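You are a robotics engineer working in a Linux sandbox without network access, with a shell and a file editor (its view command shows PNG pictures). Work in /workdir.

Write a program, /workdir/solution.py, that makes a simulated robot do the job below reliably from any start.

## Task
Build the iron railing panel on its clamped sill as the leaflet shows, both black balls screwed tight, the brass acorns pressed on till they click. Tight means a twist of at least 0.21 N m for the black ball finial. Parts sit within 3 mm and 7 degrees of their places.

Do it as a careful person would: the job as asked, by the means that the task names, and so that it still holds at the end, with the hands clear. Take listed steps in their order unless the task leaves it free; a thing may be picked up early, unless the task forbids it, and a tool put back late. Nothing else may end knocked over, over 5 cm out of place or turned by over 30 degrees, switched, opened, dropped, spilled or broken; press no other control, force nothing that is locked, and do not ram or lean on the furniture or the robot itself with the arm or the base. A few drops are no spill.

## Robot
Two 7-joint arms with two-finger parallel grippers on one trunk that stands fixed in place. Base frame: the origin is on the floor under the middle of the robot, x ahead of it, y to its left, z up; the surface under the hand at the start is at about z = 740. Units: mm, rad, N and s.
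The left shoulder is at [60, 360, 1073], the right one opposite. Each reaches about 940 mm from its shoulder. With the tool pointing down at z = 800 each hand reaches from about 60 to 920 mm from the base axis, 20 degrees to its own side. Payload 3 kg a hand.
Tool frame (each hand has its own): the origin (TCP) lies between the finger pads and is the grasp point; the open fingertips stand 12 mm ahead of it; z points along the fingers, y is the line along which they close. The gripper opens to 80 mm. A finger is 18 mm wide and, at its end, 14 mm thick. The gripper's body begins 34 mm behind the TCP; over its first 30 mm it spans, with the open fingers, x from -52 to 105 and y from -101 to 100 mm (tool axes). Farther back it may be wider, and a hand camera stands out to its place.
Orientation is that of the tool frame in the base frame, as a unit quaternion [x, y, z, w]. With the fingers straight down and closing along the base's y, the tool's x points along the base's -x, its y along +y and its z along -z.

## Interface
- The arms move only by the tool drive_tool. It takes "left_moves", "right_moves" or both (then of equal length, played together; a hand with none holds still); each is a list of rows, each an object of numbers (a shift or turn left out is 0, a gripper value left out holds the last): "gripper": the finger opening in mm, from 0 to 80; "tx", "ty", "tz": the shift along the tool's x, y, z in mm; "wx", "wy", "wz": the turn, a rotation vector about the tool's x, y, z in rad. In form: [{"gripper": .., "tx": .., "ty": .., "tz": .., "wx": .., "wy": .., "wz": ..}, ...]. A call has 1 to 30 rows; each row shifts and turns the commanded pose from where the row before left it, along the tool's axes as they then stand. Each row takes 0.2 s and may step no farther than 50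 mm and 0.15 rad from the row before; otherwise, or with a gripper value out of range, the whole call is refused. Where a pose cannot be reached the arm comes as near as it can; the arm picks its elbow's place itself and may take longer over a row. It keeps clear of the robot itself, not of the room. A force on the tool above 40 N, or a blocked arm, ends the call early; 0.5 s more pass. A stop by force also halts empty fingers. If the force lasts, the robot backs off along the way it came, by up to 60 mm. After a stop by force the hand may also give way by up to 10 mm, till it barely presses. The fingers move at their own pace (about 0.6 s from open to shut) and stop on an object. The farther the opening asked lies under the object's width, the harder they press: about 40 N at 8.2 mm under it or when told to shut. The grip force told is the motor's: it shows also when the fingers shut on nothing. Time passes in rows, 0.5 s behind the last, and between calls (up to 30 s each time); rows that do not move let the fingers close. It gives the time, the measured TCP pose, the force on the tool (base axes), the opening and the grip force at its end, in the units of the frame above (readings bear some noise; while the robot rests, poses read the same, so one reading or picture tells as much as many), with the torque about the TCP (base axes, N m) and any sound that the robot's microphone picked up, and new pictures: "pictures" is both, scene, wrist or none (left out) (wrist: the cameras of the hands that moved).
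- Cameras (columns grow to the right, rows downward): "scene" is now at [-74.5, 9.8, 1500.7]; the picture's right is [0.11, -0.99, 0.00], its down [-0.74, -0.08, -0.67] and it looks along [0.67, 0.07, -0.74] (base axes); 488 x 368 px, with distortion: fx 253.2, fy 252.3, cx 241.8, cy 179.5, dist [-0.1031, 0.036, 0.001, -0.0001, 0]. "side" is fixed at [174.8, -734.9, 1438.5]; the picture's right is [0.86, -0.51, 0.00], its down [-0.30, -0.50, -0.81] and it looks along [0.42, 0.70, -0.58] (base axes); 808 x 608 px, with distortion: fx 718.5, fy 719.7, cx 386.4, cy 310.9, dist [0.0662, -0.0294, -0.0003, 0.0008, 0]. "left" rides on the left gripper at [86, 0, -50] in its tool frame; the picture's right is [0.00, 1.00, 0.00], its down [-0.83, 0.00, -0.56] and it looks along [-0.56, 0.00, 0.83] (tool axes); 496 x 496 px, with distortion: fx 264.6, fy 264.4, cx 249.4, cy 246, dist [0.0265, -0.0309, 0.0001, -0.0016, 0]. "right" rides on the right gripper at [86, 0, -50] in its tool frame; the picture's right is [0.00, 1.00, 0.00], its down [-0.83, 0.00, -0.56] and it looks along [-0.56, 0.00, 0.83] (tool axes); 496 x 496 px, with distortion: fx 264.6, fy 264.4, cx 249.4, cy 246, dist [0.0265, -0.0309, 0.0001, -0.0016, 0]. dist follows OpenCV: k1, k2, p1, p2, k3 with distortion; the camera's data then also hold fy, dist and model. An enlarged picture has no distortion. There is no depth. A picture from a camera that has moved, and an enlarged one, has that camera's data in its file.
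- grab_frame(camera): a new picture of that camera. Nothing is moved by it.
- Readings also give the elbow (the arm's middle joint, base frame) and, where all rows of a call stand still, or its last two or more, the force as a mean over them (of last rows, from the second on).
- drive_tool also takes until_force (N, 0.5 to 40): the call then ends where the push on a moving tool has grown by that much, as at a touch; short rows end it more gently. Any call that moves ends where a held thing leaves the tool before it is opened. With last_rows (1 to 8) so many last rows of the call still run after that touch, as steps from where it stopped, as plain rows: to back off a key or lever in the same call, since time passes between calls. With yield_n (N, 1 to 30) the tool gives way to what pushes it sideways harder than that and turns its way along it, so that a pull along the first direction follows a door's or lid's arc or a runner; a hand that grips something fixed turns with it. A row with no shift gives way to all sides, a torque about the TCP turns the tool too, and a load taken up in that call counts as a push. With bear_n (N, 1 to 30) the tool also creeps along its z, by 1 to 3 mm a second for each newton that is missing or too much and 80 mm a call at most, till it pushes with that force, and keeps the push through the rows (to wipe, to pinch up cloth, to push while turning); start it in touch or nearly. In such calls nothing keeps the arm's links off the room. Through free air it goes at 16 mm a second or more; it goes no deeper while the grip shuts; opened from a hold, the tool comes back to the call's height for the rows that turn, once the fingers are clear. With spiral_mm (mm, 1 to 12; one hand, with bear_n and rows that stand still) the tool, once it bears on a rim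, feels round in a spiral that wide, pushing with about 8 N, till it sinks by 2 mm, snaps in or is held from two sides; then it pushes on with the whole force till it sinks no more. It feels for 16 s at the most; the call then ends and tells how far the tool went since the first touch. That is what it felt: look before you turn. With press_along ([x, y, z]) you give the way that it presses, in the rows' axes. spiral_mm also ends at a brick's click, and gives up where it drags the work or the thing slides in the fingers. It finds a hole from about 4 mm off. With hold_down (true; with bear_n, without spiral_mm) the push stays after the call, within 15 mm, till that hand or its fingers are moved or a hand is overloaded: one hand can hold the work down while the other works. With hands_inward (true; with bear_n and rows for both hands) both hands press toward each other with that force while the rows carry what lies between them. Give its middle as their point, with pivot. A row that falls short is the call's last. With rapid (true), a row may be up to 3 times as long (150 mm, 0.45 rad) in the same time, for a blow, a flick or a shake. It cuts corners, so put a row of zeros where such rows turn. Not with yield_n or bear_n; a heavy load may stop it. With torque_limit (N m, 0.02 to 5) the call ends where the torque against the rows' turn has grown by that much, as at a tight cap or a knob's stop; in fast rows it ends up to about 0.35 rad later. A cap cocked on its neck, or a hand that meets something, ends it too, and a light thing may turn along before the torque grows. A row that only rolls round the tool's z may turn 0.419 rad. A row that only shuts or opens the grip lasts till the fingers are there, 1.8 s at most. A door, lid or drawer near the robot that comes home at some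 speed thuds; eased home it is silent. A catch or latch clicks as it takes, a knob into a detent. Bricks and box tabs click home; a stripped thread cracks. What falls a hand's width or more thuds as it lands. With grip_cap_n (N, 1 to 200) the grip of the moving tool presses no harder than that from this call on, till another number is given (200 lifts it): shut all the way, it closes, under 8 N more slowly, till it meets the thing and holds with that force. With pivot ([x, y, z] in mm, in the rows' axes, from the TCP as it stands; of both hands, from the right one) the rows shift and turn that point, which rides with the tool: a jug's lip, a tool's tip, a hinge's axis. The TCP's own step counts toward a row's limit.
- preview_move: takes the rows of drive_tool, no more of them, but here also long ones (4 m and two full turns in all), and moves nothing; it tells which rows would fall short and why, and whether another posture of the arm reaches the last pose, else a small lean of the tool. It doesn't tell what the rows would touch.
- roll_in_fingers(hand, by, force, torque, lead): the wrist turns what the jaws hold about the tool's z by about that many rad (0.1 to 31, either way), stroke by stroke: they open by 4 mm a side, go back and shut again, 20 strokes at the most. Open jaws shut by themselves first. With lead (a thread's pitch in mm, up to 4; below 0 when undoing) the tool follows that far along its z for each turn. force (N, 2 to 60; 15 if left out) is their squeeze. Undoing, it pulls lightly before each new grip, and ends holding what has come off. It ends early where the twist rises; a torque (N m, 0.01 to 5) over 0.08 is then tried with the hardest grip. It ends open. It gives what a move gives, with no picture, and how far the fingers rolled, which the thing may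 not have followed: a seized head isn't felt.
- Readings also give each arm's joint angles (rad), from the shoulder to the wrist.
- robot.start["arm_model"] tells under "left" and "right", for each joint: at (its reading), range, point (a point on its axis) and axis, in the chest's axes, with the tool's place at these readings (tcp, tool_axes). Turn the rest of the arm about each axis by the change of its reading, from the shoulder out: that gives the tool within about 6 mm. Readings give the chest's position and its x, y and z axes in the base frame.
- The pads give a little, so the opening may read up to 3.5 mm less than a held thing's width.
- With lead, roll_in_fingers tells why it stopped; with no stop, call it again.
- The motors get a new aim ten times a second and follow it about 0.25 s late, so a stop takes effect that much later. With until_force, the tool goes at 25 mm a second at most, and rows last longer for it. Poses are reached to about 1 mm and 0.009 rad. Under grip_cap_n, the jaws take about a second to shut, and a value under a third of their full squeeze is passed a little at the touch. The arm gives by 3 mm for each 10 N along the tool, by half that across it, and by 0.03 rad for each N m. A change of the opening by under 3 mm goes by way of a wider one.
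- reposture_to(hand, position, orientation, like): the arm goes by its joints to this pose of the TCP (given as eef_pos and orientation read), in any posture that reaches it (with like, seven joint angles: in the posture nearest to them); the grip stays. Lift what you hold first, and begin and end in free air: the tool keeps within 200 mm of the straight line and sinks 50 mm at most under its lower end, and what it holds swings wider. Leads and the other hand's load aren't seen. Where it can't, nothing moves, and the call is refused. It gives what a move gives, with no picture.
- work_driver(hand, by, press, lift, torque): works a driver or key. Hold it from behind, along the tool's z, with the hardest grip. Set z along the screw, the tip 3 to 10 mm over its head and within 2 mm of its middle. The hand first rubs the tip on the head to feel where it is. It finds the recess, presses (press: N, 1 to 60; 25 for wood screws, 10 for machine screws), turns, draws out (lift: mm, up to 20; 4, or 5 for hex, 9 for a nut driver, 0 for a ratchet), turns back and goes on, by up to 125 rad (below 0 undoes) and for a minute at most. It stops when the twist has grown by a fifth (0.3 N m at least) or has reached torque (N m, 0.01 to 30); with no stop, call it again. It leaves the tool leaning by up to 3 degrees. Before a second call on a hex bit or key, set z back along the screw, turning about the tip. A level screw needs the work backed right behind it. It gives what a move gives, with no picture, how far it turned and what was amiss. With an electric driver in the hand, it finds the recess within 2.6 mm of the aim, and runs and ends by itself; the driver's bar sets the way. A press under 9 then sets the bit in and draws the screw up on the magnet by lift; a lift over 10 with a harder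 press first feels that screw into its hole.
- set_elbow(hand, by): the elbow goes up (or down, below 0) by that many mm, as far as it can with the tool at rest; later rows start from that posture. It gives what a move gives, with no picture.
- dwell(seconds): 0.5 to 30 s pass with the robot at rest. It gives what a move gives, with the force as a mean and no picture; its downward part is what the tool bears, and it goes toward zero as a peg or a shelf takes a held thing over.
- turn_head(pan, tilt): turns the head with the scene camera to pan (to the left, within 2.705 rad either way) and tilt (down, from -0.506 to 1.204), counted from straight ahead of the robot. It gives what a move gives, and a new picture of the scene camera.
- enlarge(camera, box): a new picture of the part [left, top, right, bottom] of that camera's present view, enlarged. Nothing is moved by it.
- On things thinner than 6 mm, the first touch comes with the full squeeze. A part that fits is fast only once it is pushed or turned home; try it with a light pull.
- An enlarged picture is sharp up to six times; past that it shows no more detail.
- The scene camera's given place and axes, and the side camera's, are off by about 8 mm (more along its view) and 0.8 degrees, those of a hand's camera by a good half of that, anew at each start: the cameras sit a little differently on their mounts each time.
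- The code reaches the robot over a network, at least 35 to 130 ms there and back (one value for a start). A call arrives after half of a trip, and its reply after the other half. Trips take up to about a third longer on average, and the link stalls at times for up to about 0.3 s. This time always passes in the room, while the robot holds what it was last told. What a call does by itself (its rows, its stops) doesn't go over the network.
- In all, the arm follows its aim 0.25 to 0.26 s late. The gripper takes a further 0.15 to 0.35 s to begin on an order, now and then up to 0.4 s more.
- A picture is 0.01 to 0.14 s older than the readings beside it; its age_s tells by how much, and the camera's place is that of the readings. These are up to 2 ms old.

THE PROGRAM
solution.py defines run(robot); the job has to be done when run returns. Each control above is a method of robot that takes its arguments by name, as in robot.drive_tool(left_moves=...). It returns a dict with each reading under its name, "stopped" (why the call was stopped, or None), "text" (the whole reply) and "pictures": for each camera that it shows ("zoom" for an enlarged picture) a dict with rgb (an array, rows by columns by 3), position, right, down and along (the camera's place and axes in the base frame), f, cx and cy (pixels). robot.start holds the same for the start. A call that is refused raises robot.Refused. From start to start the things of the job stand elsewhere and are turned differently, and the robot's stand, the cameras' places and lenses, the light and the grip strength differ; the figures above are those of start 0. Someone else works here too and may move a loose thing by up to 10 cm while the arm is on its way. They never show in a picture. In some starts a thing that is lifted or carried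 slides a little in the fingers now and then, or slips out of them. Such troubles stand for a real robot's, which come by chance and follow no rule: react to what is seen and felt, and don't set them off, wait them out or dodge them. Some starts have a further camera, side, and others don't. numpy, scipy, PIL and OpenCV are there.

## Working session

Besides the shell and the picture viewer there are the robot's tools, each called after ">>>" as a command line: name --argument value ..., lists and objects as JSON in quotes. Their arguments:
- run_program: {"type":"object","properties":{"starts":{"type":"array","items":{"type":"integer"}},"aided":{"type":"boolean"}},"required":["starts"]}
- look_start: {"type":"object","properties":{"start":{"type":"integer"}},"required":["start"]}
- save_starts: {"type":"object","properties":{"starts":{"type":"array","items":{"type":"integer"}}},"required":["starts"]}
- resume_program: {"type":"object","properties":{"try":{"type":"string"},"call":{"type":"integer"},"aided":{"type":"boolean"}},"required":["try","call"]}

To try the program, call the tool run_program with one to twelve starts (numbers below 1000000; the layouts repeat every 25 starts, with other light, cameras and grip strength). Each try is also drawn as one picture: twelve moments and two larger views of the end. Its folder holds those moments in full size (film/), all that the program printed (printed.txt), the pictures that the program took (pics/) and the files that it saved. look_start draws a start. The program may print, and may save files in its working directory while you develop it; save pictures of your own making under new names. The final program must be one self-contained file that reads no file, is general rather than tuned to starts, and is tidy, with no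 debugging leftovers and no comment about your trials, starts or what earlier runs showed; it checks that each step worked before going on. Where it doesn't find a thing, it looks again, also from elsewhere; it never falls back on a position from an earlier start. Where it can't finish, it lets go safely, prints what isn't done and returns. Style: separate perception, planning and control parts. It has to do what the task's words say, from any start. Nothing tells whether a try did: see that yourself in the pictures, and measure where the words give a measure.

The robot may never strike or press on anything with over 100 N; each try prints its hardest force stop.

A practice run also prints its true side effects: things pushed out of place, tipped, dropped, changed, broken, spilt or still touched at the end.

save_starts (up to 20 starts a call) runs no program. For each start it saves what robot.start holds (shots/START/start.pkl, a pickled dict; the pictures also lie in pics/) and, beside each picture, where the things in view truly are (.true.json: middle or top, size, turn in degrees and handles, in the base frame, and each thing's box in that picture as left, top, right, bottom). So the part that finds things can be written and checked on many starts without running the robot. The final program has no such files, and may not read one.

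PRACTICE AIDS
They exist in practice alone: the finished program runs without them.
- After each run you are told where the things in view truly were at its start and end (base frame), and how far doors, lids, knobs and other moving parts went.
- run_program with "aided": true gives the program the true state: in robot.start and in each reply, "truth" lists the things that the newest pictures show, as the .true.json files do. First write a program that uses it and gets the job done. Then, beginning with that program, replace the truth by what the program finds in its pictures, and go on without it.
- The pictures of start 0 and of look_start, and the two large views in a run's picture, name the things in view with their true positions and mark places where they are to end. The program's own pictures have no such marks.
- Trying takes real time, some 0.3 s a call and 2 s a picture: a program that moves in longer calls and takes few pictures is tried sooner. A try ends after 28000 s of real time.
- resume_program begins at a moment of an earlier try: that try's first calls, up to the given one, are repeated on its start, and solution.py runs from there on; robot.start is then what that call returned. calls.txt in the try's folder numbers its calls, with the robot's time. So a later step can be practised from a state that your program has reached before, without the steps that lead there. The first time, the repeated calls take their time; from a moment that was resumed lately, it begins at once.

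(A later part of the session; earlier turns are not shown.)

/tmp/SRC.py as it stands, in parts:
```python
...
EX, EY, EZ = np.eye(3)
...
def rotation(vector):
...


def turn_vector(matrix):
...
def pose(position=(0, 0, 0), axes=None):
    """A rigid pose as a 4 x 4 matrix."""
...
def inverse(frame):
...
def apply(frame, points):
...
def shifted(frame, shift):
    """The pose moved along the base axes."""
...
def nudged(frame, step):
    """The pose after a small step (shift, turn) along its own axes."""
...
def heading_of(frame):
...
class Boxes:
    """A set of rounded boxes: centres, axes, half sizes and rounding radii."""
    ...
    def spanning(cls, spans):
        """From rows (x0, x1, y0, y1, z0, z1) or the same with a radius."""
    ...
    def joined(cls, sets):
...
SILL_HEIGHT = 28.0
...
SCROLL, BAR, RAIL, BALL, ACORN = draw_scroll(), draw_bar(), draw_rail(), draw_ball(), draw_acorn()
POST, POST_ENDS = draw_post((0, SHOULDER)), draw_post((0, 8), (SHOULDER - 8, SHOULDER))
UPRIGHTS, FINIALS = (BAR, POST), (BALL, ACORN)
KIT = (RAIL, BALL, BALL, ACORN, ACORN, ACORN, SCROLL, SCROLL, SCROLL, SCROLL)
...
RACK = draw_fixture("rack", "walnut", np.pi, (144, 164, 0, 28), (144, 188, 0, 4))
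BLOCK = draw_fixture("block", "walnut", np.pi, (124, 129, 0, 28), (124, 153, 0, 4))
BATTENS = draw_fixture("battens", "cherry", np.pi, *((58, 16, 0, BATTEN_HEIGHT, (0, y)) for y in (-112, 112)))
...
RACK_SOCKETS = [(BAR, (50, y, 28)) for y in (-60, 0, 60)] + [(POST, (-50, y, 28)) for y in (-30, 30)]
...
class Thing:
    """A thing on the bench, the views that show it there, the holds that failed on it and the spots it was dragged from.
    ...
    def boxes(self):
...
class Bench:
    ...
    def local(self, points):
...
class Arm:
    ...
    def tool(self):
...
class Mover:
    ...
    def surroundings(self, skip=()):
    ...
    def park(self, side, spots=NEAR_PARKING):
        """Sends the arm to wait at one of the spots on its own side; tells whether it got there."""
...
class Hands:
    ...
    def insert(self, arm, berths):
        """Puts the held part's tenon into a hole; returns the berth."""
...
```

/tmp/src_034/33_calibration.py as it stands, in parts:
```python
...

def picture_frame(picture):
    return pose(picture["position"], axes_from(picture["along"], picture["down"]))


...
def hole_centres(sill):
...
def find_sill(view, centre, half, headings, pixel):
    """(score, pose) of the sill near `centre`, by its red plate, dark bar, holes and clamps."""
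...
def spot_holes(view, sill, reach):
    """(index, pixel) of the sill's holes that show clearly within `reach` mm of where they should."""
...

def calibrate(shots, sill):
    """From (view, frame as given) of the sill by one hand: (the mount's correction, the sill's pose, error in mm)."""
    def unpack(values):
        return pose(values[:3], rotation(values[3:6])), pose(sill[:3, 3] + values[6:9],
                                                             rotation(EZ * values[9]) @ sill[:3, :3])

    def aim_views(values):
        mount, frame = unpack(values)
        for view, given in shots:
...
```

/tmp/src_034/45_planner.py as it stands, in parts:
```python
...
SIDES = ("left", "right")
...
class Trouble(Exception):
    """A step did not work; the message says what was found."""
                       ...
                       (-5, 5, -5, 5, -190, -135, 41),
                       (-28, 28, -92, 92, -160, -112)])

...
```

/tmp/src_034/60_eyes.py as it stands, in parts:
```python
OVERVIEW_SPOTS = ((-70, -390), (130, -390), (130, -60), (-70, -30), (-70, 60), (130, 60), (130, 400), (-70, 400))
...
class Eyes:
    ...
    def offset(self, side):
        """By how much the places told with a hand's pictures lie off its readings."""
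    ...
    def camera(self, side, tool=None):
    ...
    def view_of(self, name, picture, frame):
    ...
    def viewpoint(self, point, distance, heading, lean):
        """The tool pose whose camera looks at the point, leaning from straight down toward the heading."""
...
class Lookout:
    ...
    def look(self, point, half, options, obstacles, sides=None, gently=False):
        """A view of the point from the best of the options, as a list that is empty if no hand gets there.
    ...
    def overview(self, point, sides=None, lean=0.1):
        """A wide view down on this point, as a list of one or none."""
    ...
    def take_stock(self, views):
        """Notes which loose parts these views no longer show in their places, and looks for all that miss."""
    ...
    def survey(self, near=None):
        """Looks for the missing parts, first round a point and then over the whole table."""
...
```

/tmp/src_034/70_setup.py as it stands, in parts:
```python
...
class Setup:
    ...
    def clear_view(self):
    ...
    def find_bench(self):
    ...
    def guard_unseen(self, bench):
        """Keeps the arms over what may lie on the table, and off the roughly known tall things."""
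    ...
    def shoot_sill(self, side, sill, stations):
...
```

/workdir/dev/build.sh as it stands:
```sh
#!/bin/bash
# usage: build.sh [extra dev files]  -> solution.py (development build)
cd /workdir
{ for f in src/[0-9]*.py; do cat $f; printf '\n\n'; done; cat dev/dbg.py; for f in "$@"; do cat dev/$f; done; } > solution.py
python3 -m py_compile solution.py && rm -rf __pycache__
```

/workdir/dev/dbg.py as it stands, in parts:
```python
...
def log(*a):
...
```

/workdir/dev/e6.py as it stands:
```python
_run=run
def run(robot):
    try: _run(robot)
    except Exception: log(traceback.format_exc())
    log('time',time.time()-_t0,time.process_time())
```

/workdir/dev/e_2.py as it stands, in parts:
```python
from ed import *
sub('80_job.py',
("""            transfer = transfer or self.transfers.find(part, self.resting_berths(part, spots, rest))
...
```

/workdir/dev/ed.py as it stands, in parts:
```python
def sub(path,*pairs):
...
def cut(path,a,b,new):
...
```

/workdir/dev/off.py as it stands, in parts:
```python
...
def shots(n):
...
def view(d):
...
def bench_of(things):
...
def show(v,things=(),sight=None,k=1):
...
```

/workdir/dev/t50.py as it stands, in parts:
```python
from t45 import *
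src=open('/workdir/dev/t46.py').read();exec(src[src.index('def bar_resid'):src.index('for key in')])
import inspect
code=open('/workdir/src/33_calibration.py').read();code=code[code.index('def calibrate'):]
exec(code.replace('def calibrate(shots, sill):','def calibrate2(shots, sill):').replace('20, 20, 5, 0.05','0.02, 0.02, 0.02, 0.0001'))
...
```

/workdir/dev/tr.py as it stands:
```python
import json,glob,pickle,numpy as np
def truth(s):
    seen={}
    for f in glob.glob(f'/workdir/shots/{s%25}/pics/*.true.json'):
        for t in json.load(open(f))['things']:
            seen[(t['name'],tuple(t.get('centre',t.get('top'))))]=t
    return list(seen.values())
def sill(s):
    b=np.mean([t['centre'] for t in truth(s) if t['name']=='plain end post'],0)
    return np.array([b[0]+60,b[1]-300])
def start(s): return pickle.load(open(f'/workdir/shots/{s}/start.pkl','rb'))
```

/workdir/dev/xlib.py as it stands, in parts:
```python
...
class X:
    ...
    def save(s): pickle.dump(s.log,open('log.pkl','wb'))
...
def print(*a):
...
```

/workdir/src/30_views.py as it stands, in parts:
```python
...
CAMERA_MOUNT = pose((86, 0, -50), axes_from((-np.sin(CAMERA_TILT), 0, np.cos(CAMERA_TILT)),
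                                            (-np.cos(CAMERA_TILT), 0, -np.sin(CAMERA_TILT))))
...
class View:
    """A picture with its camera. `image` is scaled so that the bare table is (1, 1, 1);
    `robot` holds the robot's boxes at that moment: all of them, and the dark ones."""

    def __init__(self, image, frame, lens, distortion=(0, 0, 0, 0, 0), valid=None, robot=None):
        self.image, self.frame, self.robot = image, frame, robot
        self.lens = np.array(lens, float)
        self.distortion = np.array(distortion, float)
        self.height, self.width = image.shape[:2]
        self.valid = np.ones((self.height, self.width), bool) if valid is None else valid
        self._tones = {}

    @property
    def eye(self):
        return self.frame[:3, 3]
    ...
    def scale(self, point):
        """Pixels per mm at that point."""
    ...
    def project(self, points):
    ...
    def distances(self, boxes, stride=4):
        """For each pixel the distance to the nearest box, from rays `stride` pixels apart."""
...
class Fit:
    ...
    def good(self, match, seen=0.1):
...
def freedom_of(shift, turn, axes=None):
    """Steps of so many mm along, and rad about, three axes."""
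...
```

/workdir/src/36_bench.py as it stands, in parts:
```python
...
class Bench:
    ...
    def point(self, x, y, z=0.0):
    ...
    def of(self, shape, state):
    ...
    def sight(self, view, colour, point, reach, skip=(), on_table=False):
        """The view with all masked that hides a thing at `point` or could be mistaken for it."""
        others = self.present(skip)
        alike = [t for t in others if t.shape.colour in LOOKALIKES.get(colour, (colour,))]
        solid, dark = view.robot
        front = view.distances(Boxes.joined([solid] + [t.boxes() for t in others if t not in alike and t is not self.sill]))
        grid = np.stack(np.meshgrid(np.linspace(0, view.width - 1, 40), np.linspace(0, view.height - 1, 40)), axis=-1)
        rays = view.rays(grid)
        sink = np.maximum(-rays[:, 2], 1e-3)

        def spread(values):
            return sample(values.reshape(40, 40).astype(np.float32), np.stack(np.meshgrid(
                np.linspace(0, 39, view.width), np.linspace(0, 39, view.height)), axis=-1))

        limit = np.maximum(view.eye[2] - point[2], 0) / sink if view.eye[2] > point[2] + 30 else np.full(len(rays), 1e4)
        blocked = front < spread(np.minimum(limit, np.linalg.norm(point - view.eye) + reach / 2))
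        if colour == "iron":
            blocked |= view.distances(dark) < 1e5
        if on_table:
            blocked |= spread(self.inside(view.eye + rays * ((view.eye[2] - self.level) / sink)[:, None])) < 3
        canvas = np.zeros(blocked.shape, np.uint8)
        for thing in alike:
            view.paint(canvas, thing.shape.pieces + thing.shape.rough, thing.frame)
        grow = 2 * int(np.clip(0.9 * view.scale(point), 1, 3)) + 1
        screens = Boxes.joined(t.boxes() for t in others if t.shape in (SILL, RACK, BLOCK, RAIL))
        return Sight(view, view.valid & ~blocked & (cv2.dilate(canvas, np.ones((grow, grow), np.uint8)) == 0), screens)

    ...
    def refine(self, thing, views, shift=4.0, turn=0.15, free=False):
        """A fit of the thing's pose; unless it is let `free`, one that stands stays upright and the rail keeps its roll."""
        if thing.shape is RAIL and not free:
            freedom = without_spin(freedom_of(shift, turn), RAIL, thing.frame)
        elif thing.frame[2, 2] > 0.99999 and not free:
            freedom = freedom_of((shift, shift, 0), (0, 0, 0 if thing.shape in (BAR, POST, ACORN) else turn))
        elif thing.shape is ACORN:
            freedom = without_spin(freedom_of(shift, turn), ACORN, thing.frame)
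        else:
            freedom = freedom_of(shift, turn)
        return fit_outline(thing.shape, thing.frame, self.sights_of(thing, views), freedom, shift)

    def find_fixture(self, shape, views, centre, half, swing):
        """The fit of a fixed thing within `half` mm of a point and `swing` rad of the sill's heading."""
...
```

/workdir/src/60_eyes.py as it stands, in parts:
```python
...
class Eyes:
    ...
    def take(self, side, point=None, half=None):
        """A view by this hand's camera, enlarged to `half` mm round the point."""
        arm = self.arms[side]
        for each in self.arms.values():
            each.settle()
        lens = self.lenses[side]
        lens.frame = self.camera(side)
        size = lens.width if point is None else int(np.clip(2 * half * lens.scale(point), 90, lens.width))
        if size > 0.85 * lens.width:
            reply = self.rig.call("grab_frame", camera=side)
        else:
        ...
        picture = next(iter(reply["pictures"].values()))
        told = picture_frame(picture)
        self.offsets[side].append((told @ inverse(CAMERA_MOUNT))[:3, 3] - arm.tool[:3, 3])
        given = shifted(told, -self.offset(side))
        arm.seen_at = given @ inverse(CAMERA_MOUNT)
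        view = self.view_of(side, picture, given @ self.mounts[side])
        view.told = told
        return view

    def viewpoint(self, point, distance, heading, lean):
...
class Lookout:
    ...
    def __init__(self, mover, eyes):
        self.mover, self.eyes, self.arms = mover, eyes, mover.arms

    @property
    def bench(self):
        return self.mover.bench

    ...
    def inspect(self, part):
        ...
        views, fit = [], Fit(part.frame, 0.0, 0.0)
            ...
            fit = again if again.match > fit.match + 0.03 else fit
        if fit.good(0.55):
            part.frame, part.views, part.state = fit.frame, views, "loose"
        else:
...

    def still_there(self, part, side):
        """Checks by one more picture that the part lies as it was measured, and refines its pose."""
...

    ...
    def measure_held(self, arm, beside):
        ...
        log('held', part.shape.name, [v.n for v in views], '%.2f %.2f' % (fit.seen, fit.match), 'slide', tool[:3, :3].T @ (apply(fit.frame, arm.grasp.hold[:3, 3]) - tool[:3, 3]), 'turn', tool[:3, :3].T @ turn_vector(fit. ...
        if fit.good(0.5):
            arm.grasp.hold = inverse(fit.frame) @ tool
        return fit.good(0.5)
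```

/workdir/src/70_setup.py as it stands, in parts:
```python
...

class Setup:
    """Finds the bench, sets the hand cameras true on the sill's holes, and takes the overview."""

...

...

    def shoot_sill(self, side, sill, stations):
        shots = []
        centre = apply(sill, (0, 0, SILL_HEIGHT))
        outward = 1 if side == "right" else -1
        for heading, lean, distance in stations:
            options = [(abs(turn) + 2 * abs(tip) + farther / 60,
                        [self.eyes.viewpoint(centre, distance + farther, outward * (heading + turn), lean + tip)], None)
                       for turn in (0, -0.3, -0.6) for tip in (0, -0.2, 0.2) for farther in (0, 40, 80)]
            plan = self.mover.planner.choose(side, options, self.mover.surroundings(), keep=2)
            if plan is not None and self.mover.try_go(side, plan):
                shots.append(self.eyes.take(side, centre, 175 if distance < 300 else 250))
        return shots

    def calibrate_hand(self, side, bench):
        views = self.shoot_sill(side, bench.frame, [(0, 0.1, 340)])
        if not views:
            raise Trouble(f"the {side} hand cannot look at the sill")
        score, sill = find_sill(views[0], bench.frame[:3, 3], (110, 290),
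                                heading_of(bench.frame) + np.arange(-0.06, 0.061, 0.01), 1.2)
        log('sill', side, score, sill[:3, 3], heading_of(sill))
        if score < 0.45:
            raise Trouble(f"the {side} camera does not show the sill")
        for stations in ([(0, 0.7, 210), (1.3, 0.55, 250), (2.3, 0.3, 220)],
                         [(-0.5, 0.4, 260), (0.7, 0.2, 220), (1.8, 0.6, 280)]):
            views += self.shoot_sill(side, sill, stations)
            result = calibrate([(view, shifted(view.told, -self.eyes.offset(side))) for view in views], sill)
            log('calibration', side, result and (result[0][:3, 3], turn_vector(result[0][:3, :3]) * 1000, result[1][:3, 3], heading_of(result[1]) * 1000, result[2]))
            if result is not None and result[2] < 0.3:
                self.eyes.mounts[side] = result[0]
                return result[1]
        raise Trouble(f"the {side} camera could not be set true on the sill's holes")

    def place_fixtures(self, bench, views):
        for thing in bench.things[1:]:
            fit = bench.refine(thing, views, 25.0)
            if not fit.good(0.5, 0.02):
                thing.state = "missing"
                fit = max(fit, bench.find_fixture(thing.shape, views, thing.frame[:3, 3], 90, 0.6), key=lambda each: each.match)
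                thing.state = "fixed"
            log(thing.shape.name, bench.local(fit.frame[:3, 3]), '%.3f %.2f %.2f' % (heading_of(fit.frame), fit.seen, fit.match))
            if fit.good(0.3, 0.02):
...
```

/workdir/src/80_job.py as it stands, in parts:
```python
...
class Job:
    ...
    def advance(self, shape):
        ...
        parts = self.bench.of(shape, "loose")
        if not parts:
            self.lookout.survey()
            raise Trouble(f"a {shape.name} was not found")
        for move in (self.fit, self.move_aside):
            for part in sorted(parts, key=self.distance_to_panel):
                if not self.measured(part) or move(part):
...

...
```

View /tmp/b.png

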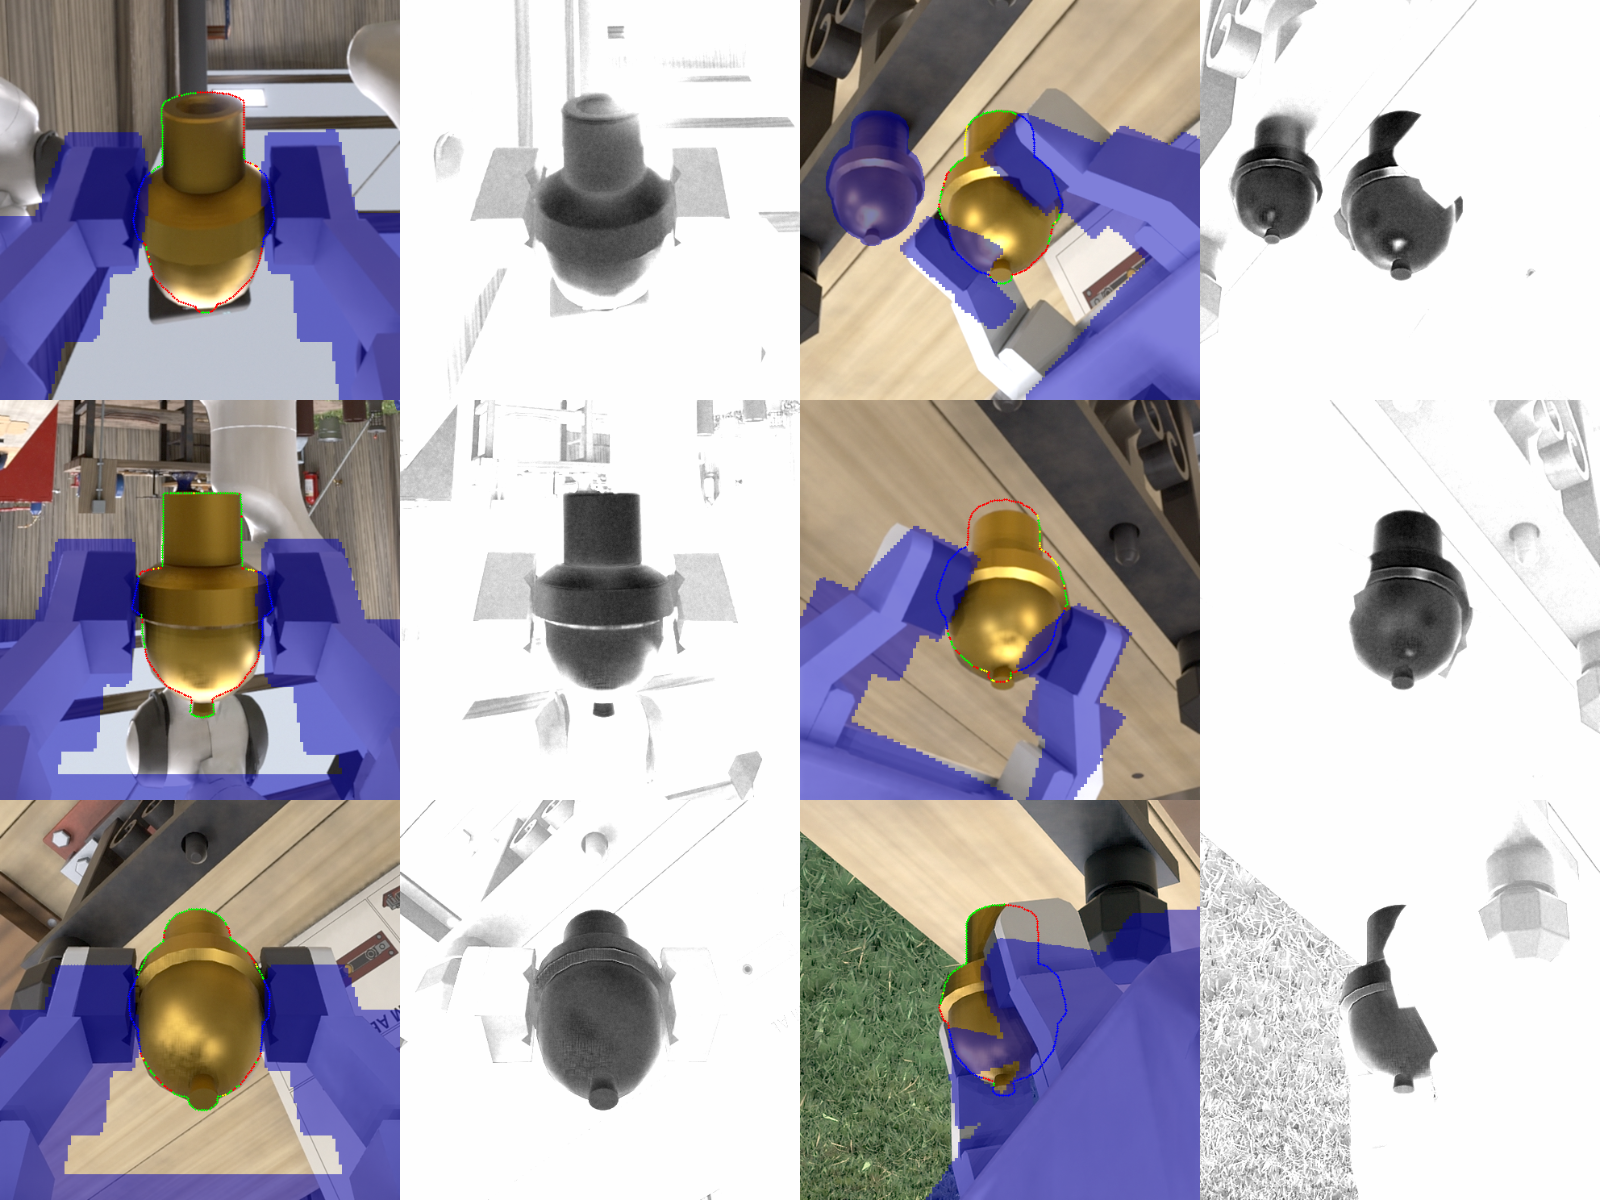

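```bash
cd /workdir; grep -n -B5 -A8 "TROUBLE" runs/034_start82/out.txt | cut -c1-200; echo; grep -n -B7 -A6 "TROUBLE" runs/034_start69/out.txt | cut -c1-200; echo; grep -n -B4 -A6 "^drag" runs/034_start585/out.txt | cut -c1-200; grep -h REFUSED runs/034_*/trace.txt | cut -c1-260
```

```text
123--- call 511 t 805.0 real 792 cpu 57
124-inspect ball [100, 101, 102] 1.00 0.82 [-82.98 163.97  19.  ] (0.21353485917833173, 0.011427154428979647)
125-transfer ball [-82.98 163.97  19.  ] -> seat [   0.  -150.   171.8] left width 28 cost 1.34 leans 0.00 0.00
126-still there ball 103 1.00 0.83 0.4
127-grip ball left short 29.9 gap 41.9 of 28.0 [-0.5 -0.2  0.2] lean 0.00
128:TROUBLE the fingers did not close on the ball as they should 535 
129--- call 535 t 843.2 real 822 cpu 58
130-inspect ball [104, 105] 1.00 0.81 [-83.27 164.    19.  ] (0.27959174952379, 0.007366375309983889)
131-transfer ball [-83.27 164.    19.  ] -> seat [   0.  -150.   171.8] right width 28 cost 1.33 leans 0.00 0.00
132-still there ball 106 1.00 0.96 0.6
133-grip ball right short 0.8 gap 28.6 of 28.0 [-0.9 -1.  -0.1] lean 0.00
134-  unturned 0.98
135-held ball [107, 108] 0.41 0.98 slide [-0.57  0.59 -0.16] turn [0. 0. 0.]
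136-ball short 7.8 [ 0.4 -0.3  0.4] [-0.02 -0.02  0.  ] [ 0.22 -0.33  7.76]

67-held scroll [55, 56] 0.54 0.92 slide [-0.85  0.01  1.23] turn [ -1.89  -6.55 -19.17]
68-insert scroll [ 0.  37.5 28.8] short -0.6 [-0.8 -0.1  0.5] lean 1.32
69-seated? scroll [57, 58] 0.70 0.94 [ 0.12 -0.01  0.35] lean 0.002
70--- call 304 t 490.3 real 581 cpu 55
71-transfer scroll [-133.76 -393.12    7.75] -> seat [  0.  -37.5  28.8] right width 52 cost 6.66 leans 0.52 1.05
72-still there scroll 59 1.00 0.79 0.4
73-grip scroll right short 0.3 gap 51.6 of 52.0 [-0.9 -0.2 -0.6] lean 0.52
74:TROUBLE the scroll cannot be put in as it is held 312 
75--- call 312 t 502.6 real 588 cpu 55
76:TROUBLE the scroll has slipped in the right hand 314 
77--- call 314 t 506.8 real 592 cpu 55
78-  perch scroll [ -19.95 -377.82   28.  ] 1.00 0.03
79-  perch scroll [ -19.95 -377.82   28.  ] 1.00 0.04
80-  perch scroll [ -19.73 -291.82   28.  ] 0.56 0.06
81-  perch scroll [ -19.73 -291.82   28.  ] 0.66 0.13
82-  found? scroll [-141.94 -417.11    9.23] 1.00 0.92

28-set down scroll [ 147.75 -496.22    7.75] short -0.2
29-inspect scroll [20, 21] 1.00 0.90 [ 160.58 -474.71    7.75] (0.6301149133971572, 0.0012610502423409454)
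30--- call 85 t 128.2 real 201 cpu 19
31-inspect rail [22, 23, 24] 0.80 0.87 [-103.25   30.57   13.74] (1.5183379256228062, 0.46902372355995053)
32:drag rail [-103.25   30.57   13.74] [ 11.29 -22.3    0.  ] [0.  0.2 1. ] lean 0.00
33-  dragged [1.1 2.4 7.9] [ 12.3 -20.8 -14.1]
34-inspect rail [25, 26, 27] 0.94 1.00 [-87.68  18.45   4.  ] (13.475152883825178, 0.4731395318387444)
35--- call 118 t 210.7 real 323 cpu 32
36-transfer rail [-87.68  18.45   4.  ] -> table [185. 350.   4.] left width 25 cost 3.70 leans 0.00 0.00
37-still there rail 28 0.27 0.98 0.4
38-grip rail left short -0.3 gap 24.9 of 25.0 [-0.2  1.2  0.7] lean 0.00
665 reposture_to REFUSED the robot refused reposture_to: it found no way there; nothing moved
667 reposture_to REFUSED the robot refused reposture_to: it found no way there; nothing moved
882 reposture_to REFUSED the robot refused reposture_to: it found no way there; nothing moved
883 reposture_to REFUSED the robot refused reposture_to: it found no way there; nothing moved
886 reposture_to REFUSED the robot refused reposture_to: it found no way there; nothing moved
138 reposture_to REFUSED the robot refused reposture_to: it found no way there; nothing moved
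99 reposture_to REFUSED the robot refused reposture_to: it found no way there; nothing moved
101 reposture_to REFUSED the robot refused reposture_to: it found no way there; nothing moved
103 reposture_to REFUSED the robot refused reposture_to: it found no way there; nothing moved
104 reposture_to REFUSED the robot refused reposture_to: it found no way there; nothing moved
106 reposture_to REFUSED the robot refused reposture_to: it found no way there; nothing moved
```

```bash
cd /workdir; sed -n 529,536p runs/034_start82/trace.txt | cut -c1-420; echo; sed -n 305,316p runs/034_start69/trace.txt | cut -c1-420; echo;  sed -n 470,476p runs/034_start87/trace.txt | cut -c1-420; grep -h "^grip" runs/034_*/out.txt | awk '{print $2,$5}' | sort | awk '{a[$1]=a[$1]" "$2} END{for(k in a)print k,a[k]}'
```

```text
529 814/0.6 832.8 dwell {'seconds': 0.5} []
530 815/0.8 None enlarge {'camera': 'left', 'box': [195, 141, 308, 254]} ['4.40 times; it has an f, cx and cy of its own']
531 816/0.8 834.2 drive_tool {'left_moves': [{'gripper': 42.0}]} [[482.2, 133.7, 899.5], [0.3, -0.3, -0.3], 41.9, 0.1]
532 816/0.5 834.9 drive_tool {'left_moves': [{'tx': 0.264, 'ty': 0.025, 'wz': 0.014}]} [[482.2, 133.7, 899.5], [0.1, -0.6, 0.1], 41.9, 0.0]
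533 819/3.0 840.1 drive_tool {'left_moves': 27, 'until_force': 5.0} ["stopped in row 23 (left hand): the force on the tool changed by as much as was asked; the commanded pose now lies on the row's line, as far along as the tool got", [482.7, 135.3, 797.3], [-0.5, -0.2, 0.2], 41.9, 0.0]
534 820/1.1 840.9 drive_tool {'left_moves': [{'gripper': 42.0}]} [[482.8, 135.2, 797.3], [0.1, -0.1, -0.6], 41.9, 0.1]
535 822/1.4 843.2 drive_tool {'left_moves': 9} [[482.0, 134.5, 899.5], [1.2, -0.5, -0.4], 41.9, 0.2]
536 823/0.7 844.5 drive_tool {'left_moves': [{'gripper': 80.0}]} [[481.9, 134.5, 899.2], [-0.3, -0.4, 0.5], 79.9, 0.1]

305 583/1.2 493.6 reposture_to {'hand': 'right'} [[454.9, -443.5, 804.0], [-0.4, 0.6, -0.7], 79.9, 0.0]
306 583/0.7 494.6 dwell {'seconds': 0.5} []
307 584/0.7 None enlarge {'camera': 'right', 'box': [123, 126, 384, 387]} ['1.91 times; it has an f, cx and cy of its own']
308 585/0.5 496.1 drive_tool {'right_moves': [{'gripper': 66.0}]} [[455.0, -443.1, 804.9], [-0.5, 0.8, 1.0], 65.6, 0.0]
309 585/0.3 496.8 drive_tool {'right_moves': [{'tx': -0.079, 'ty': -0.103, 'tz': -0.046, 'wx': 0.0, 'wz': -0.0}]} [[455.0, -443.1, 804.8], [-1.2, -0.6, -0.7], 65.6, 0.2]
310 586/0.9 499.4 drive_tool {'right_moves': 10, 'until_force': 5.0} [[453.3, -442.9, 756.9], [-0.5, 0.5, 0.3], 65.6, 0.1]
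311 587/1.3 501.1 drive_tool {'right_moves': [{'gripper': 0.0}]} [[453.4, -443.0, 756.6], [-0.9, -0.2, -0.6], 51.6, 35.4]
312 588/1.1 502.6 drive_tool {'right_moves': 5} [[453.7, -443.2, 803.3], [0.4, 0.1, -1.7], 51.6, 35.1]
313 590/1.5 504.1 reposture_to {'hand': 'right'} [[454.7, -455.7, 804.1], [0.5, -1.4, -1.6], 51.6, 34.5]
314 592/1.6 506.8 drive_tool {'right_moves': 18, 'until_force': 3.0} ['stopped in row 11 (right hand): the held thing left the tool; the commanded pose is now the measured one', [453.9, -455.8, 777.5], [0.4, 0.4, 0.2], 0.0, 27.3]
315 592/0.5 508.2 drive_tool {'right_moves': [{'gripper': 80.0}]} [[453.6, -455.8, 777.4], [0.3, 0.0, 0.9], 79.7, 0.3]
316 593/0.5 509.8 reposture_to {'hand': 'right'} [[469.0, -480.7, 1033.2], [0.4, -0.1, -0.4], 79.7, 0.1]

470 693/1.7 None grab_frame {'camera': 'left'} []
471 694/0.8 736.6 drive_tool {'left_moves': [{'gripper': 39.0}]} [[476.9, 177.4, 807.3], [-0.9, 0.6, 0.0], 38.7, 0.1]
472 694/0.5 737.4 drive_tool {'left_moves': [{'tx': -0.176, 'ty': 0.396, 'wz': 0.001}]} [[476.9, 177.4, 807.3], [0.9, 0.1, 0.5], 38.7, 0.1]
473 696/1.7 740.0 drive_tool {'left_moves': 10, 'until_force': 5.0} ['stops so far: 1, the hardest at 40 N', 'stopped in row 10 (left hand): the force on the tool passed its limit at 40 N (the readings are from after the stop); the commanded pose is now the measured one', [477.4, 177.3, 764.2], [-0.6, 0.2, 0.8], 39.1, 0.1]
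474 697/0.5 740.8 drive_tool {'left_moves': [{'gripper': 39.0}]} ['stops so far: 1, the hardest at 40 N', [477.4, 177.3, 764.3], [-0.7, -0.6, 0.0], 38.9, 0.0]
475 698/1.0 742.4 drive_tool {'left_moves': 4} ['stops so far: 1, the hardest at 40 N', [477.4, 177.2, 807.7], [0.7, -0.6, 0.2], 38.9, 0.1]
476 699/1.3 744.1 drive_tool {'left_moves': [{'gripper': 80.0}]} ['stops so far: 1, the hardest at 40 N', [477.5, 177.3, 807.6], [0.0, 0.1, 0.2], 79.5, 0.1]
acorn  -0.0 -0.1 -0.1 -0.2 -0.2 -0.2 -0.3 -0.3 -0.5 -0.5 -0.5 -0.5 -0.7 -0.8 -1.0 -1.1 -1.4 -3.0 0.0 0.1 0.1 0.2 0.2 0.2 0.2 0.2 0.2 0.3 0.3 0.3 0.4 0.5 0.6 1.1 1.2 1.3
ball  -0.0 -0.1 -0.1 -0.2 -0.2 -0.3 -0.3 -0.3 -0.3 -0.4 -0.4 -0.4 -0.5 0.0 0.1 0.1 0.1 0.2 0.2 0.2 0.3 0.3 0.3 0.4 0.4 0.5 0.7 0.8 1.3 1.3 29.9
scroll  -0.0 -0.0 -0.0 -0.1 -0.1 -0.2 -0.2 -0.2 -0.3 -0.3 -0.3 -0.4 -0.4 -0.4 -0.4 -0.5 -0.5 -0.6 -0.6 -0.6 -0.7 -0.7 -0.8 -1.0 -1.0 -1.0 -1.3 0.0 0.0 0.0 0.0 0.0 0.1 0.1 0.1 0.1 0.1 0.2 0.2 0.2 0.2 0.3 0.3 0.3 0.3 0.3 0.3 0.5 0.5 0.5 0.6 0.6 0.6 0.7 0.7 0.8 0.8 0.8 0.9 1.0 1.2 1.2 1.6 1.9
rail  -0.1 -0.2 -0.3 -0.5 -0.5 -0.7 -1.0 0.0 0.1 0.2 0.3 0.6 0.8 0.8 2.0 5.1 5.3
post  -0.0 -0.1 -0.2 -0.3 -0.4 -0.5 -0.6 -0.8 -1.0 -1.5 0.0 0.0 0.0 0.1 0.1 0.2 0.4 0.7 0.7 0.9 1.3 2.1
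bar  -0.0 -0.0 -0.1 -0.1 -0.2 -0.2 -0.2 -0.3 -0.3 -0.4 -0.4 -1.0 0.1 0.1 0.1 0.2 0.2 0.3 0.3 0.3 0.3 0.3 0.4 0.4 0.4 0.4 0.5 0.5 0.5 0.6 0.6 0.8 1.0 1.1
```

```bash
cd /workdir; cat > dev/t52.py <<'E'
from off import *
S=shots((34,82));row=[]
for n in (100,101,103,104):
    d=S[n];B=bench_of(d['things']);v=view(d)
    row.append(cv2.resize(show(v,[t for t in B.things if t.shape in (BALL,BATTENS)]),(400,400)))
Image.fromarray(np.hstack(row)).save('/tmp/b.png')
for t in B.things: print(t.shape.name,t.state,B.local(t.middle).round())
print(S[103]['tools']['left'],S[103]['joints']['left'])
E
python3 dev/t52.py
```

```text
sill fixed [-0. -0. 20.]
leaflet fixed [295.  59. 132.]
rack fixed [-10. 335.  14.]
block fixed [  21. -335.   14.]
battens fixed [-140.    0.    6.]
battens missing [-140.    0.    6.]
bar fitted [ -0. -75.  96.]
bar fitted [-0. -0. 96.]
bar fitted [ 0. 75. 96.]
post fitted [   0. -150.   95.]
post fitted [ -0. 150.  95.]
rail fitted [ -0.  -0. 168.]
ball loose [-83. 164.  19.]
ball loose [ 95. 381.  19.]
acorn loose [ 50. -70.  21.]
acorn loose [-72.   3.  21.]
acorn loose [ 166. -397.   21.]
scroll fitted [ -0. -38.  53.]
scroll fitted [-0. 38. 53.]
scroll fitted [  0. 112.  53.]
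scroll fitted [  -0. -112.   53.]
[[ -0.51   0.86   0.   482.2 ]
 [  0.86   0.51   0.   133.7 ]
 [  0.     0.    -1.   899.5 ]
 [  0.     0.     0.     1.  ]] [ 0.39  0.09  0.1   2.47 -0.02  0.59 -0.53]
```

View /tmp/b.png

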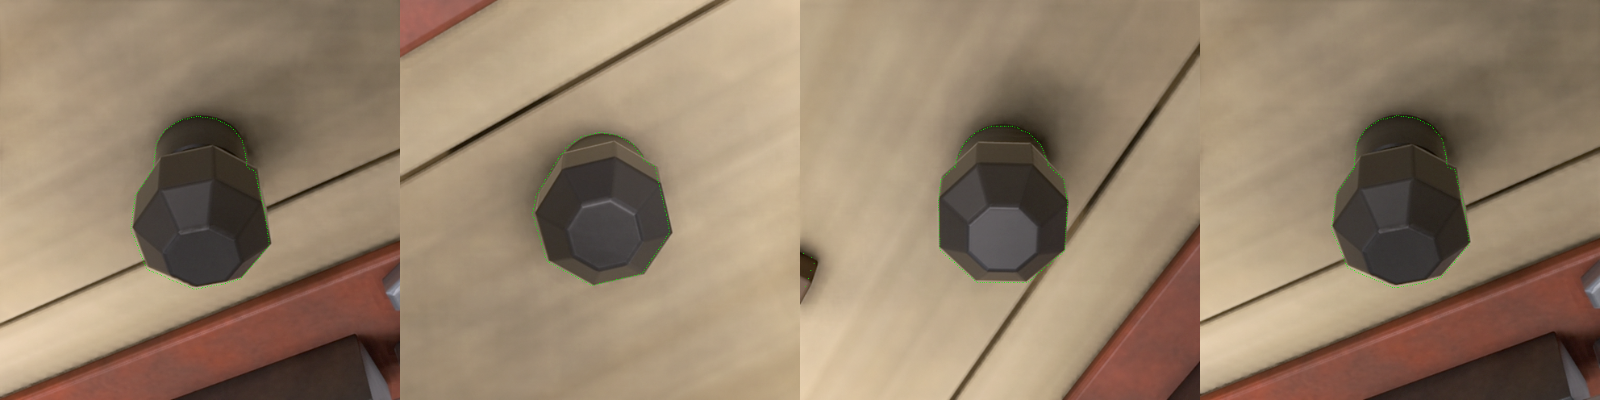

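```bash
cd /workdir; cat > /tmp/e2.py <<'E'
import sys;sys.path.insert(0,'/workdir/dev')
from ed import *
cut('33_calibration.py','def calibrate(shots, sill):',None,'''def calibrate(hands, sill):
    """From each hand's views of the sill: (a correction of each camera, the sill's pose, the error in mm), or None."""
    shots = [(hand, view, view.frame) for hand, views in enumerate(hands) for view in views]

    def aim_views(values):
        mounts = [nudged(np.eye(4), step) for step in values[4:].reshape(-1, 6)]
        for hand, view, given in shots:
            view.frame = given @ mounts[hand]
        return mounts, pose(sill[:3, 3] + values[:3], rotation(EZ * values[3]) @ sill[:3, :3])

    spread = np.array([20, 20, 5, 0.05] + [5, 5, 5, 0.008, 0.008, 0.008] * len(hands))
    values = np.zeros(len(spread))
    for reach in (16, 4):
        frame = aim_views(values)[1]
        spotted = [(view, spot_holes(view, frame, reach)) for _, view, _ in shots]
        if sum(len(holes) >= 3 for _, holes in spotted) < 3 * len(hands):
            return None

        def misses(trial):
            centres = hole_centres(aim_views(trial)[1])
            return np.concatenate([(view.project(centres[index]) - pixel) / view.scale(centres[index]) / HOLE_NOISE
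                                   for view, holes in spotted for index, pixel in holes] + [trial / spread])

        values = least_squares(misses, values, x_scale=spread, loss="soft_l1").x
        result = least_squares(misses, values, x_scale=spread, loss="cauchy", f_scale=2.0)
        values = result.x
    return (*aim_views(values), HOLE_NOISE * float(np.percentile(np.abs(result.fun[:-len(spread)]), 75)))
''')
sub('33_calibration.py',('''def picture_frame(picture):''','''HOLE_NOISE = 0.15


def picture_frame(picture):'''))
sub('60_eyes.py',('''        told = picture_frame(picture)
        self.offsets[side].append((told @ inverse(CAMERA_MOUNT))[:3, 3] - arm.tool[:3, 3])
        given = shifted(told, -self.offset(side))
        arm.seen_at = given @ inverse(CAMERA_MOUNT)
        view = self.view_of(side, picture, given @ self.mounts[side])
        view.told = told
        return view
''','''        told = picture_frame(picture) @ inverse(CAMERA_MOUNT)
        self.offsets[side].append(told[:3, 3] - arm.tool[:3, 3])
        arm.seen_at = shifted(told, -self.offset(side))
        view = self.view_of(side, picture, self.camera(side, arm.seen_at))
        view.told = told
        return view

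    def aim_anew(self, side, views):
        """Brings a hand's earlier views up to what is now known of its camera."""
        for view in views:
            view.frame = self.camera(side, shifted(view.told, -self.offset(side)))
'''),
('''        self.mover, self.eyes, self.arms = mover, eyes, mover.arms

    @property
    def bench(self):''','''        self.mover, self.eyes, self.arms = mover, eyes, mover.arms
        self.least_match = 0.55

    @property
    def bench(self):'''),
('''        if fit.good(0.55):
            part.frame''','''        if fit.good(self.least_match):
            part.frame'''),
('''    def still_there(self''','''    def relent(self):
        """Forgets the places that were ruled out, and asks a little less of a match from now on."""
        self.bench.mistakes.clear()
        self.least_match = max(0.4, self.least_match - 0.05)

    def still_there(self'''),
('''        if fit.good(0.5):
            arm.grasp.hold = inverse(fit.frame) @ tool
        return fit.good(0.5)''','''        made_out = fit.good(0.38 if part.shape is ACORN else 0.5)
        if made_out:
            arm.grasp.hold = inverse(fit.frame) @ tool
        return made_out'''))
sub('30_views.py',('''    `robot` holds the robot's boxes at that moment: all of them, and the dark ones."""''','''    `robot` holds the robot's boxes at that moment: all of them, and the dark ones.
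    `told` is the tool pose that came with a hand's picture."""'''),
('''        self._tones = {}

    @property
    def eye''','''        self.told = None
        self._tones = {}

    @property
    def eye'''))
sub('80_job.py',('''        if not parts:
            self.lookout.survey()
            raise''','''        if not parts:
            if self.setbacks > 1:
                self.lookout.relent()
            self.lookout.survey()
            raise'''))
sub('36_bench.py',('''        front = view.distances(Boxes.joined([solid] + [t.boxes() for t in others if t not in alike and t is not self.sill]))
''','''        front = view.distances(Boxes.joined(t.boxes() for t in others if t not in alike and t is not self.sill))
        far_side = np.linalg.norm(point - view.eye) + reach / 2
'''),
('''        blocked = front < spread(np.minimum(limit, np.linalg.norm(point - view.eye) + reach / 2))
''','''        blocked = (front < spread(np.minimum(limit, far_side))) | (view.distances(solid) < far_side)
'''),
('''            freedom = freedom_of((shift, shift, 0), (0, 0, 0 if thing.shape in (BAR, POST, ACORN) else turn))''',
'''            rise = 0.5 if thing.shape in UPRIGHTS + FINIALS else 0.0
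            freedom = freedom_of((shift, shift, rise), (0, 0, 0 if thing.shape in (BAR, POST, ACORN) else turn))'''))
sub('45_planner.py',('''                       (-28, 28, -92, 92, -160, -112)])''','''                       (-27, 27, -92, 92, -112, -85),
                       (-31, 31, -92, 92, -160, -112)])'''))
cut('70_setup.py','    def shoot_sill(',None,'''    def shoot_sill(self, side, sill, stations):
        """Views of the sill from those stations (heading, lean, distance) that the hand can get to or near."""
        views, centre = [], apply(sill, (0, 0, SILL_HEIGHT))
        outward = 1 if side == "right" else -1
        for heading, lean, distance in stations:
            options = [(abs(turn) + 2 * abs(tip) + farther / 60,
                        [self.eyes.viewpoint(centre, distance + farther, outward * (heading + turn), lean + tip)], None)
                       for turn in (0, -0.3, -0.6) for tip in (0, -0.2, 0.2) for farther in (0, 40, 80)]
            views += self.lookout.look(centre, 175 if distance < 300 else 250, options, self.mover.surroundings(), [side])
        return views

    def study_sill(self, side, bench):
        """A hand's views of the sill from all round, and the sill's rough pose as they show it."""
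        views = self.shoot_sill(side, bench.frame, SILL_STATIONS[:1])
        if not views:
            raise Trouble(f"the {side} hand cannot look at the sill")
        score, sill = find_sill(views[0], bench.frame[:3, 3], (110, 290),
                                heading_of(bench.frame) + np.arange(-0.06, 0.061, 0.01), 1.2)
        log('sill', side, score, sill[:3, 3], heading_of(sill))
        if score < 0.45:
            raise Trouble(f"the {side} camera does not show the sill")
        return views + self.shoot_sill(side, sill, SILL_STATIONS[1:]), sill

    def set_true(self, shots, sill):
        """Corrects the cameras of these hands by their views of the sill; returns the sill's pose."""
        for side, views in shots.items():
            self.eyes.aim_anew(side, views)
        result = calibrate(list(shots.values()), sill)
        log('calibration', [len(v) for v in shots.values()], result and ([(m[:3, 3], turn_vector(m[:3, :3]) * 1000) for m in result[0]], result[1][:3, 3], heading_of(result[1]) * 1000, result[2]))
        if result is None or result[2] > 0.4:
            raise Trouble("the hand cameras could not be set true on the sill's holes")
        for side, correction in zip(shots, result[0]):
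            self.eyes.mounts[side] = self.eyes.mounts[side] @ correction
        return result[1]

    @staticmethod
    def refit_fixtures(bench, views):
        """Places the things that the head found anew by the hands' views."""
        for thing in bench.things[1:]:
            fit = bench.refine(thing, views, 25.0)
            if not fit.good(0.5, 0.02):
                thing.state = "missing"
                fit = max(fit, bench.find_fixture(thing.shape, views, thing.frame[:3, 3], 90, 0.6), key=lambda each: each.match)
                thing.state = "fixed"
            log(thing.shape.name, bench.local(fit.frame[:3, 3]), '%.3f %.2f %.2f' % (heading_of(fit.frame), fit.seen, fit.match))
            if fit.good(0.3, 0.02):
                thing.frame = fit.frame

    def add_fixture(self, bench, shape, x, y, views):
        """Looks for a low fixed thing round a spot of the bench, from further places if the views do not show it."""
        for aside in (0, -100, 100):
            if aside:
                views = views + self.lookout.overview(bench.point(x, y + aside))
            fit = bench.find_fixture(shape, views, bench.point(x, y), 50, 0.0)
            log(shape.name, bench.local(fit.frame[:3, 3]), '%.3f %.2f %.2f' % (heading_of(fit.frame), fit.seen, fit.match))
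            if fit.good(0.5):
                bench.things.append(Thing(shape, fit.frame, "fixed"))
                return

    def add_parts(self, bench, views):
        rack = bench.of(RACK, "fixed")[0].frame
        uprights = [Thing(shape, rack @ pose(socket)) for shape, socket in RACK_SOCKETS]
        bench.things += uprights + [Thing(shape, np.eye(4), "missing") for shape in KIT]
        for part in uprights:
            part.frame = bench.refine(part, views, 3.0, 0.02).frame
        self.lookout.take_stock(views)

    def run(self):
        self.clear_view()
        bench = self.mover.bench = self.find_bench()
        self.guard_unseen(bench)
        rough, shots, overviews = bench.frame, {}, {}
        for side in ("right", "left"):
            shots[side], sill = self.study_sill(side, bench)
            bench.sill.frame = self.set_true({side: shots[side]}, sill)
            spots = sorted((spot for spot in OVERVIEW_SPOTS if (spot[1] > 0) == (side == "left")), key=lambda spot: abs(spot[1]))
            overviews[side] = [view for spot in spots for view in self.lookout.overview(bench.point(*spot), [side])]
            self.mover.park(side)
        bench.sill.frame = self.set_true(shots, bench.frame)
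        self.eyes.level = bench.level
        for side in SIDES:
            self.eyes.aim_anew(side, overviews[side])
        for thing in bench.things[1:]:
            thing.frame = shifted(thing.frame, bench.frame[:3, 3] - rough[:3, 3])
        views = overviews["right"] + overviews["left"]
        self.refit_fixtures(bench, views)
        self.add_fixture(bench, BLOCK, 20, -335, views)
        self.add_parts(bench, views)
        self.add_fixture(bench, BATTENS, -140, 0, views)
        self.mover.unseen = Boxes.spanning([])
        return bench
''')
sub('70_setup.py',('''class Setup:''','''SILL_STATIONS = ((0, 0.1, 340), (-0.6, 0.75, 160), (0, 0.7, 210), (0.8, 0.3, 150), (1.3, 0.55, 250), (1.9, 0.7, 170), (2.3, 0.3, 220))


class Setup:'''))
E
python3 /tmp/e2.py; grep -n "\.told\|seen_at" src/*.py | cut -c1-140; cat dev/t6.py | head -70; ls dev
```

```text
src/30_views.py:35:        self.told = None
src/50_control.py:34:        self.aim = self.seen_at = self.tool
src/60_eyes.py:85:        arm.seen_at = shifted(told, -self.offset(side))
src/60_eyes.py:86:        view = self.view_of(side, picture, self.camera(side, arm.seen_at))
src/60_eyes.py:87:        view.told = told
src/60_eyes.py:93:            view.frame = self.camera(side, shifted(view.told, -self.offset(side)))
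src/60_eyes.py:271:        tool = arm.seen_at
from off import *
from t4 import err
class Fake:
    Refused=ValueError
def offline_job(st,key=None):
    key=key or (8,st);S=shots(key);U=pickle.load(open(rundir(key)+'/setup.pkl','rb'))
    r=Fake();r.start=tr.start(st%25);job=Job(r)
    for side,a in job.arms.items(): a.limb.joints=S[0]['joints'][side];a.limb.tool=S[0]['tools'][side]
    b=job.mover.bench=bench_of(U['things']);job.mover.unseen=Boxes.spanning([])
    if 'views' in U:
        V=[view(S[k]) for k in U['views']]
        su=Setup(job.mover,job.eyes,job.lookout);su.place_fixtures(b,V);su.place_parts(b,V)
    job.set_up(b);return job
if __name__=='__main__':
  for st in map(int,sys.argv[1:]):
    t0=time.time();job=offline_job(st);b=job.bench;T=tr.truth(st);print('setup',time.time()-t0)
    for p in b.things:
        if p.state=='missing':print('MISSING',p.shape.name)
        if p.state!='loose':continue
        t0=time.time();t=job.onward(p);t1=time.time()
        w=t or job.way_round(p)
        print(p.shape.name,b.local(p.middle).round(),*err(p,T),'%.1f %.1f'%(t1-t0,time.time()-t1),w and (w.side,w.berth.kind,b.local(w.berth.frame[:3,3]).round().tolist(),w.grasp.width,w.play,round(w.cost,2),round(lean_of(p.frame@w.grasp.hold),2),round(lean_of(w.berth.frame@w.grasp.hold),2)))
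_res.py
b1.py
b2.py
b3.py
b4.py
ba.py
build.sh
cal11left.npy
cal11right.npy
cal4.npy
cam.py
chk.py
dbg.py
e1.py
e2.py
e3.py
e4.py
e5.py
e6.py
e7.py
e_1.py
e_2.py
e_3.py
ed.py
mc.py
mc2.py
mont.py
off.py
res.py
t1.py
t10.py
t11.py
t12.py
t13.py
t14.py
t15.py
t16.py
t17.py
t18.py
t19.py
t2.py
t20.py
t21.py
t22.py
t23.py
t24.py
t25.py
t26.py
t27.py
t28.py
t29.py
t3.py
t30.py
t31.py
t32.py
t33.py
t34.py
t35.py
t36.py
t37.py
t38.py
t39.py
t4.py
t40.py
t41.py
t42.py
t43.py
t44.py
t45.py
t46.py
t47.py
t48.py
t49.py
t5.py
t50.py
t51.py
t52.py
t6.py
t7.py
t8.py
t9.py
tr.py
x1lib.py
xlib.py
```

```bash
cd /workdir; dev/build.sh e6.py && rm -rf /tmp/src_035 && cp -r src /tmp/src_035; df -h /workdir | tail -1; du -sh runs
```

```text
/dev/vda        252G  3.9G   78G   5% /
1.7G	runs
```

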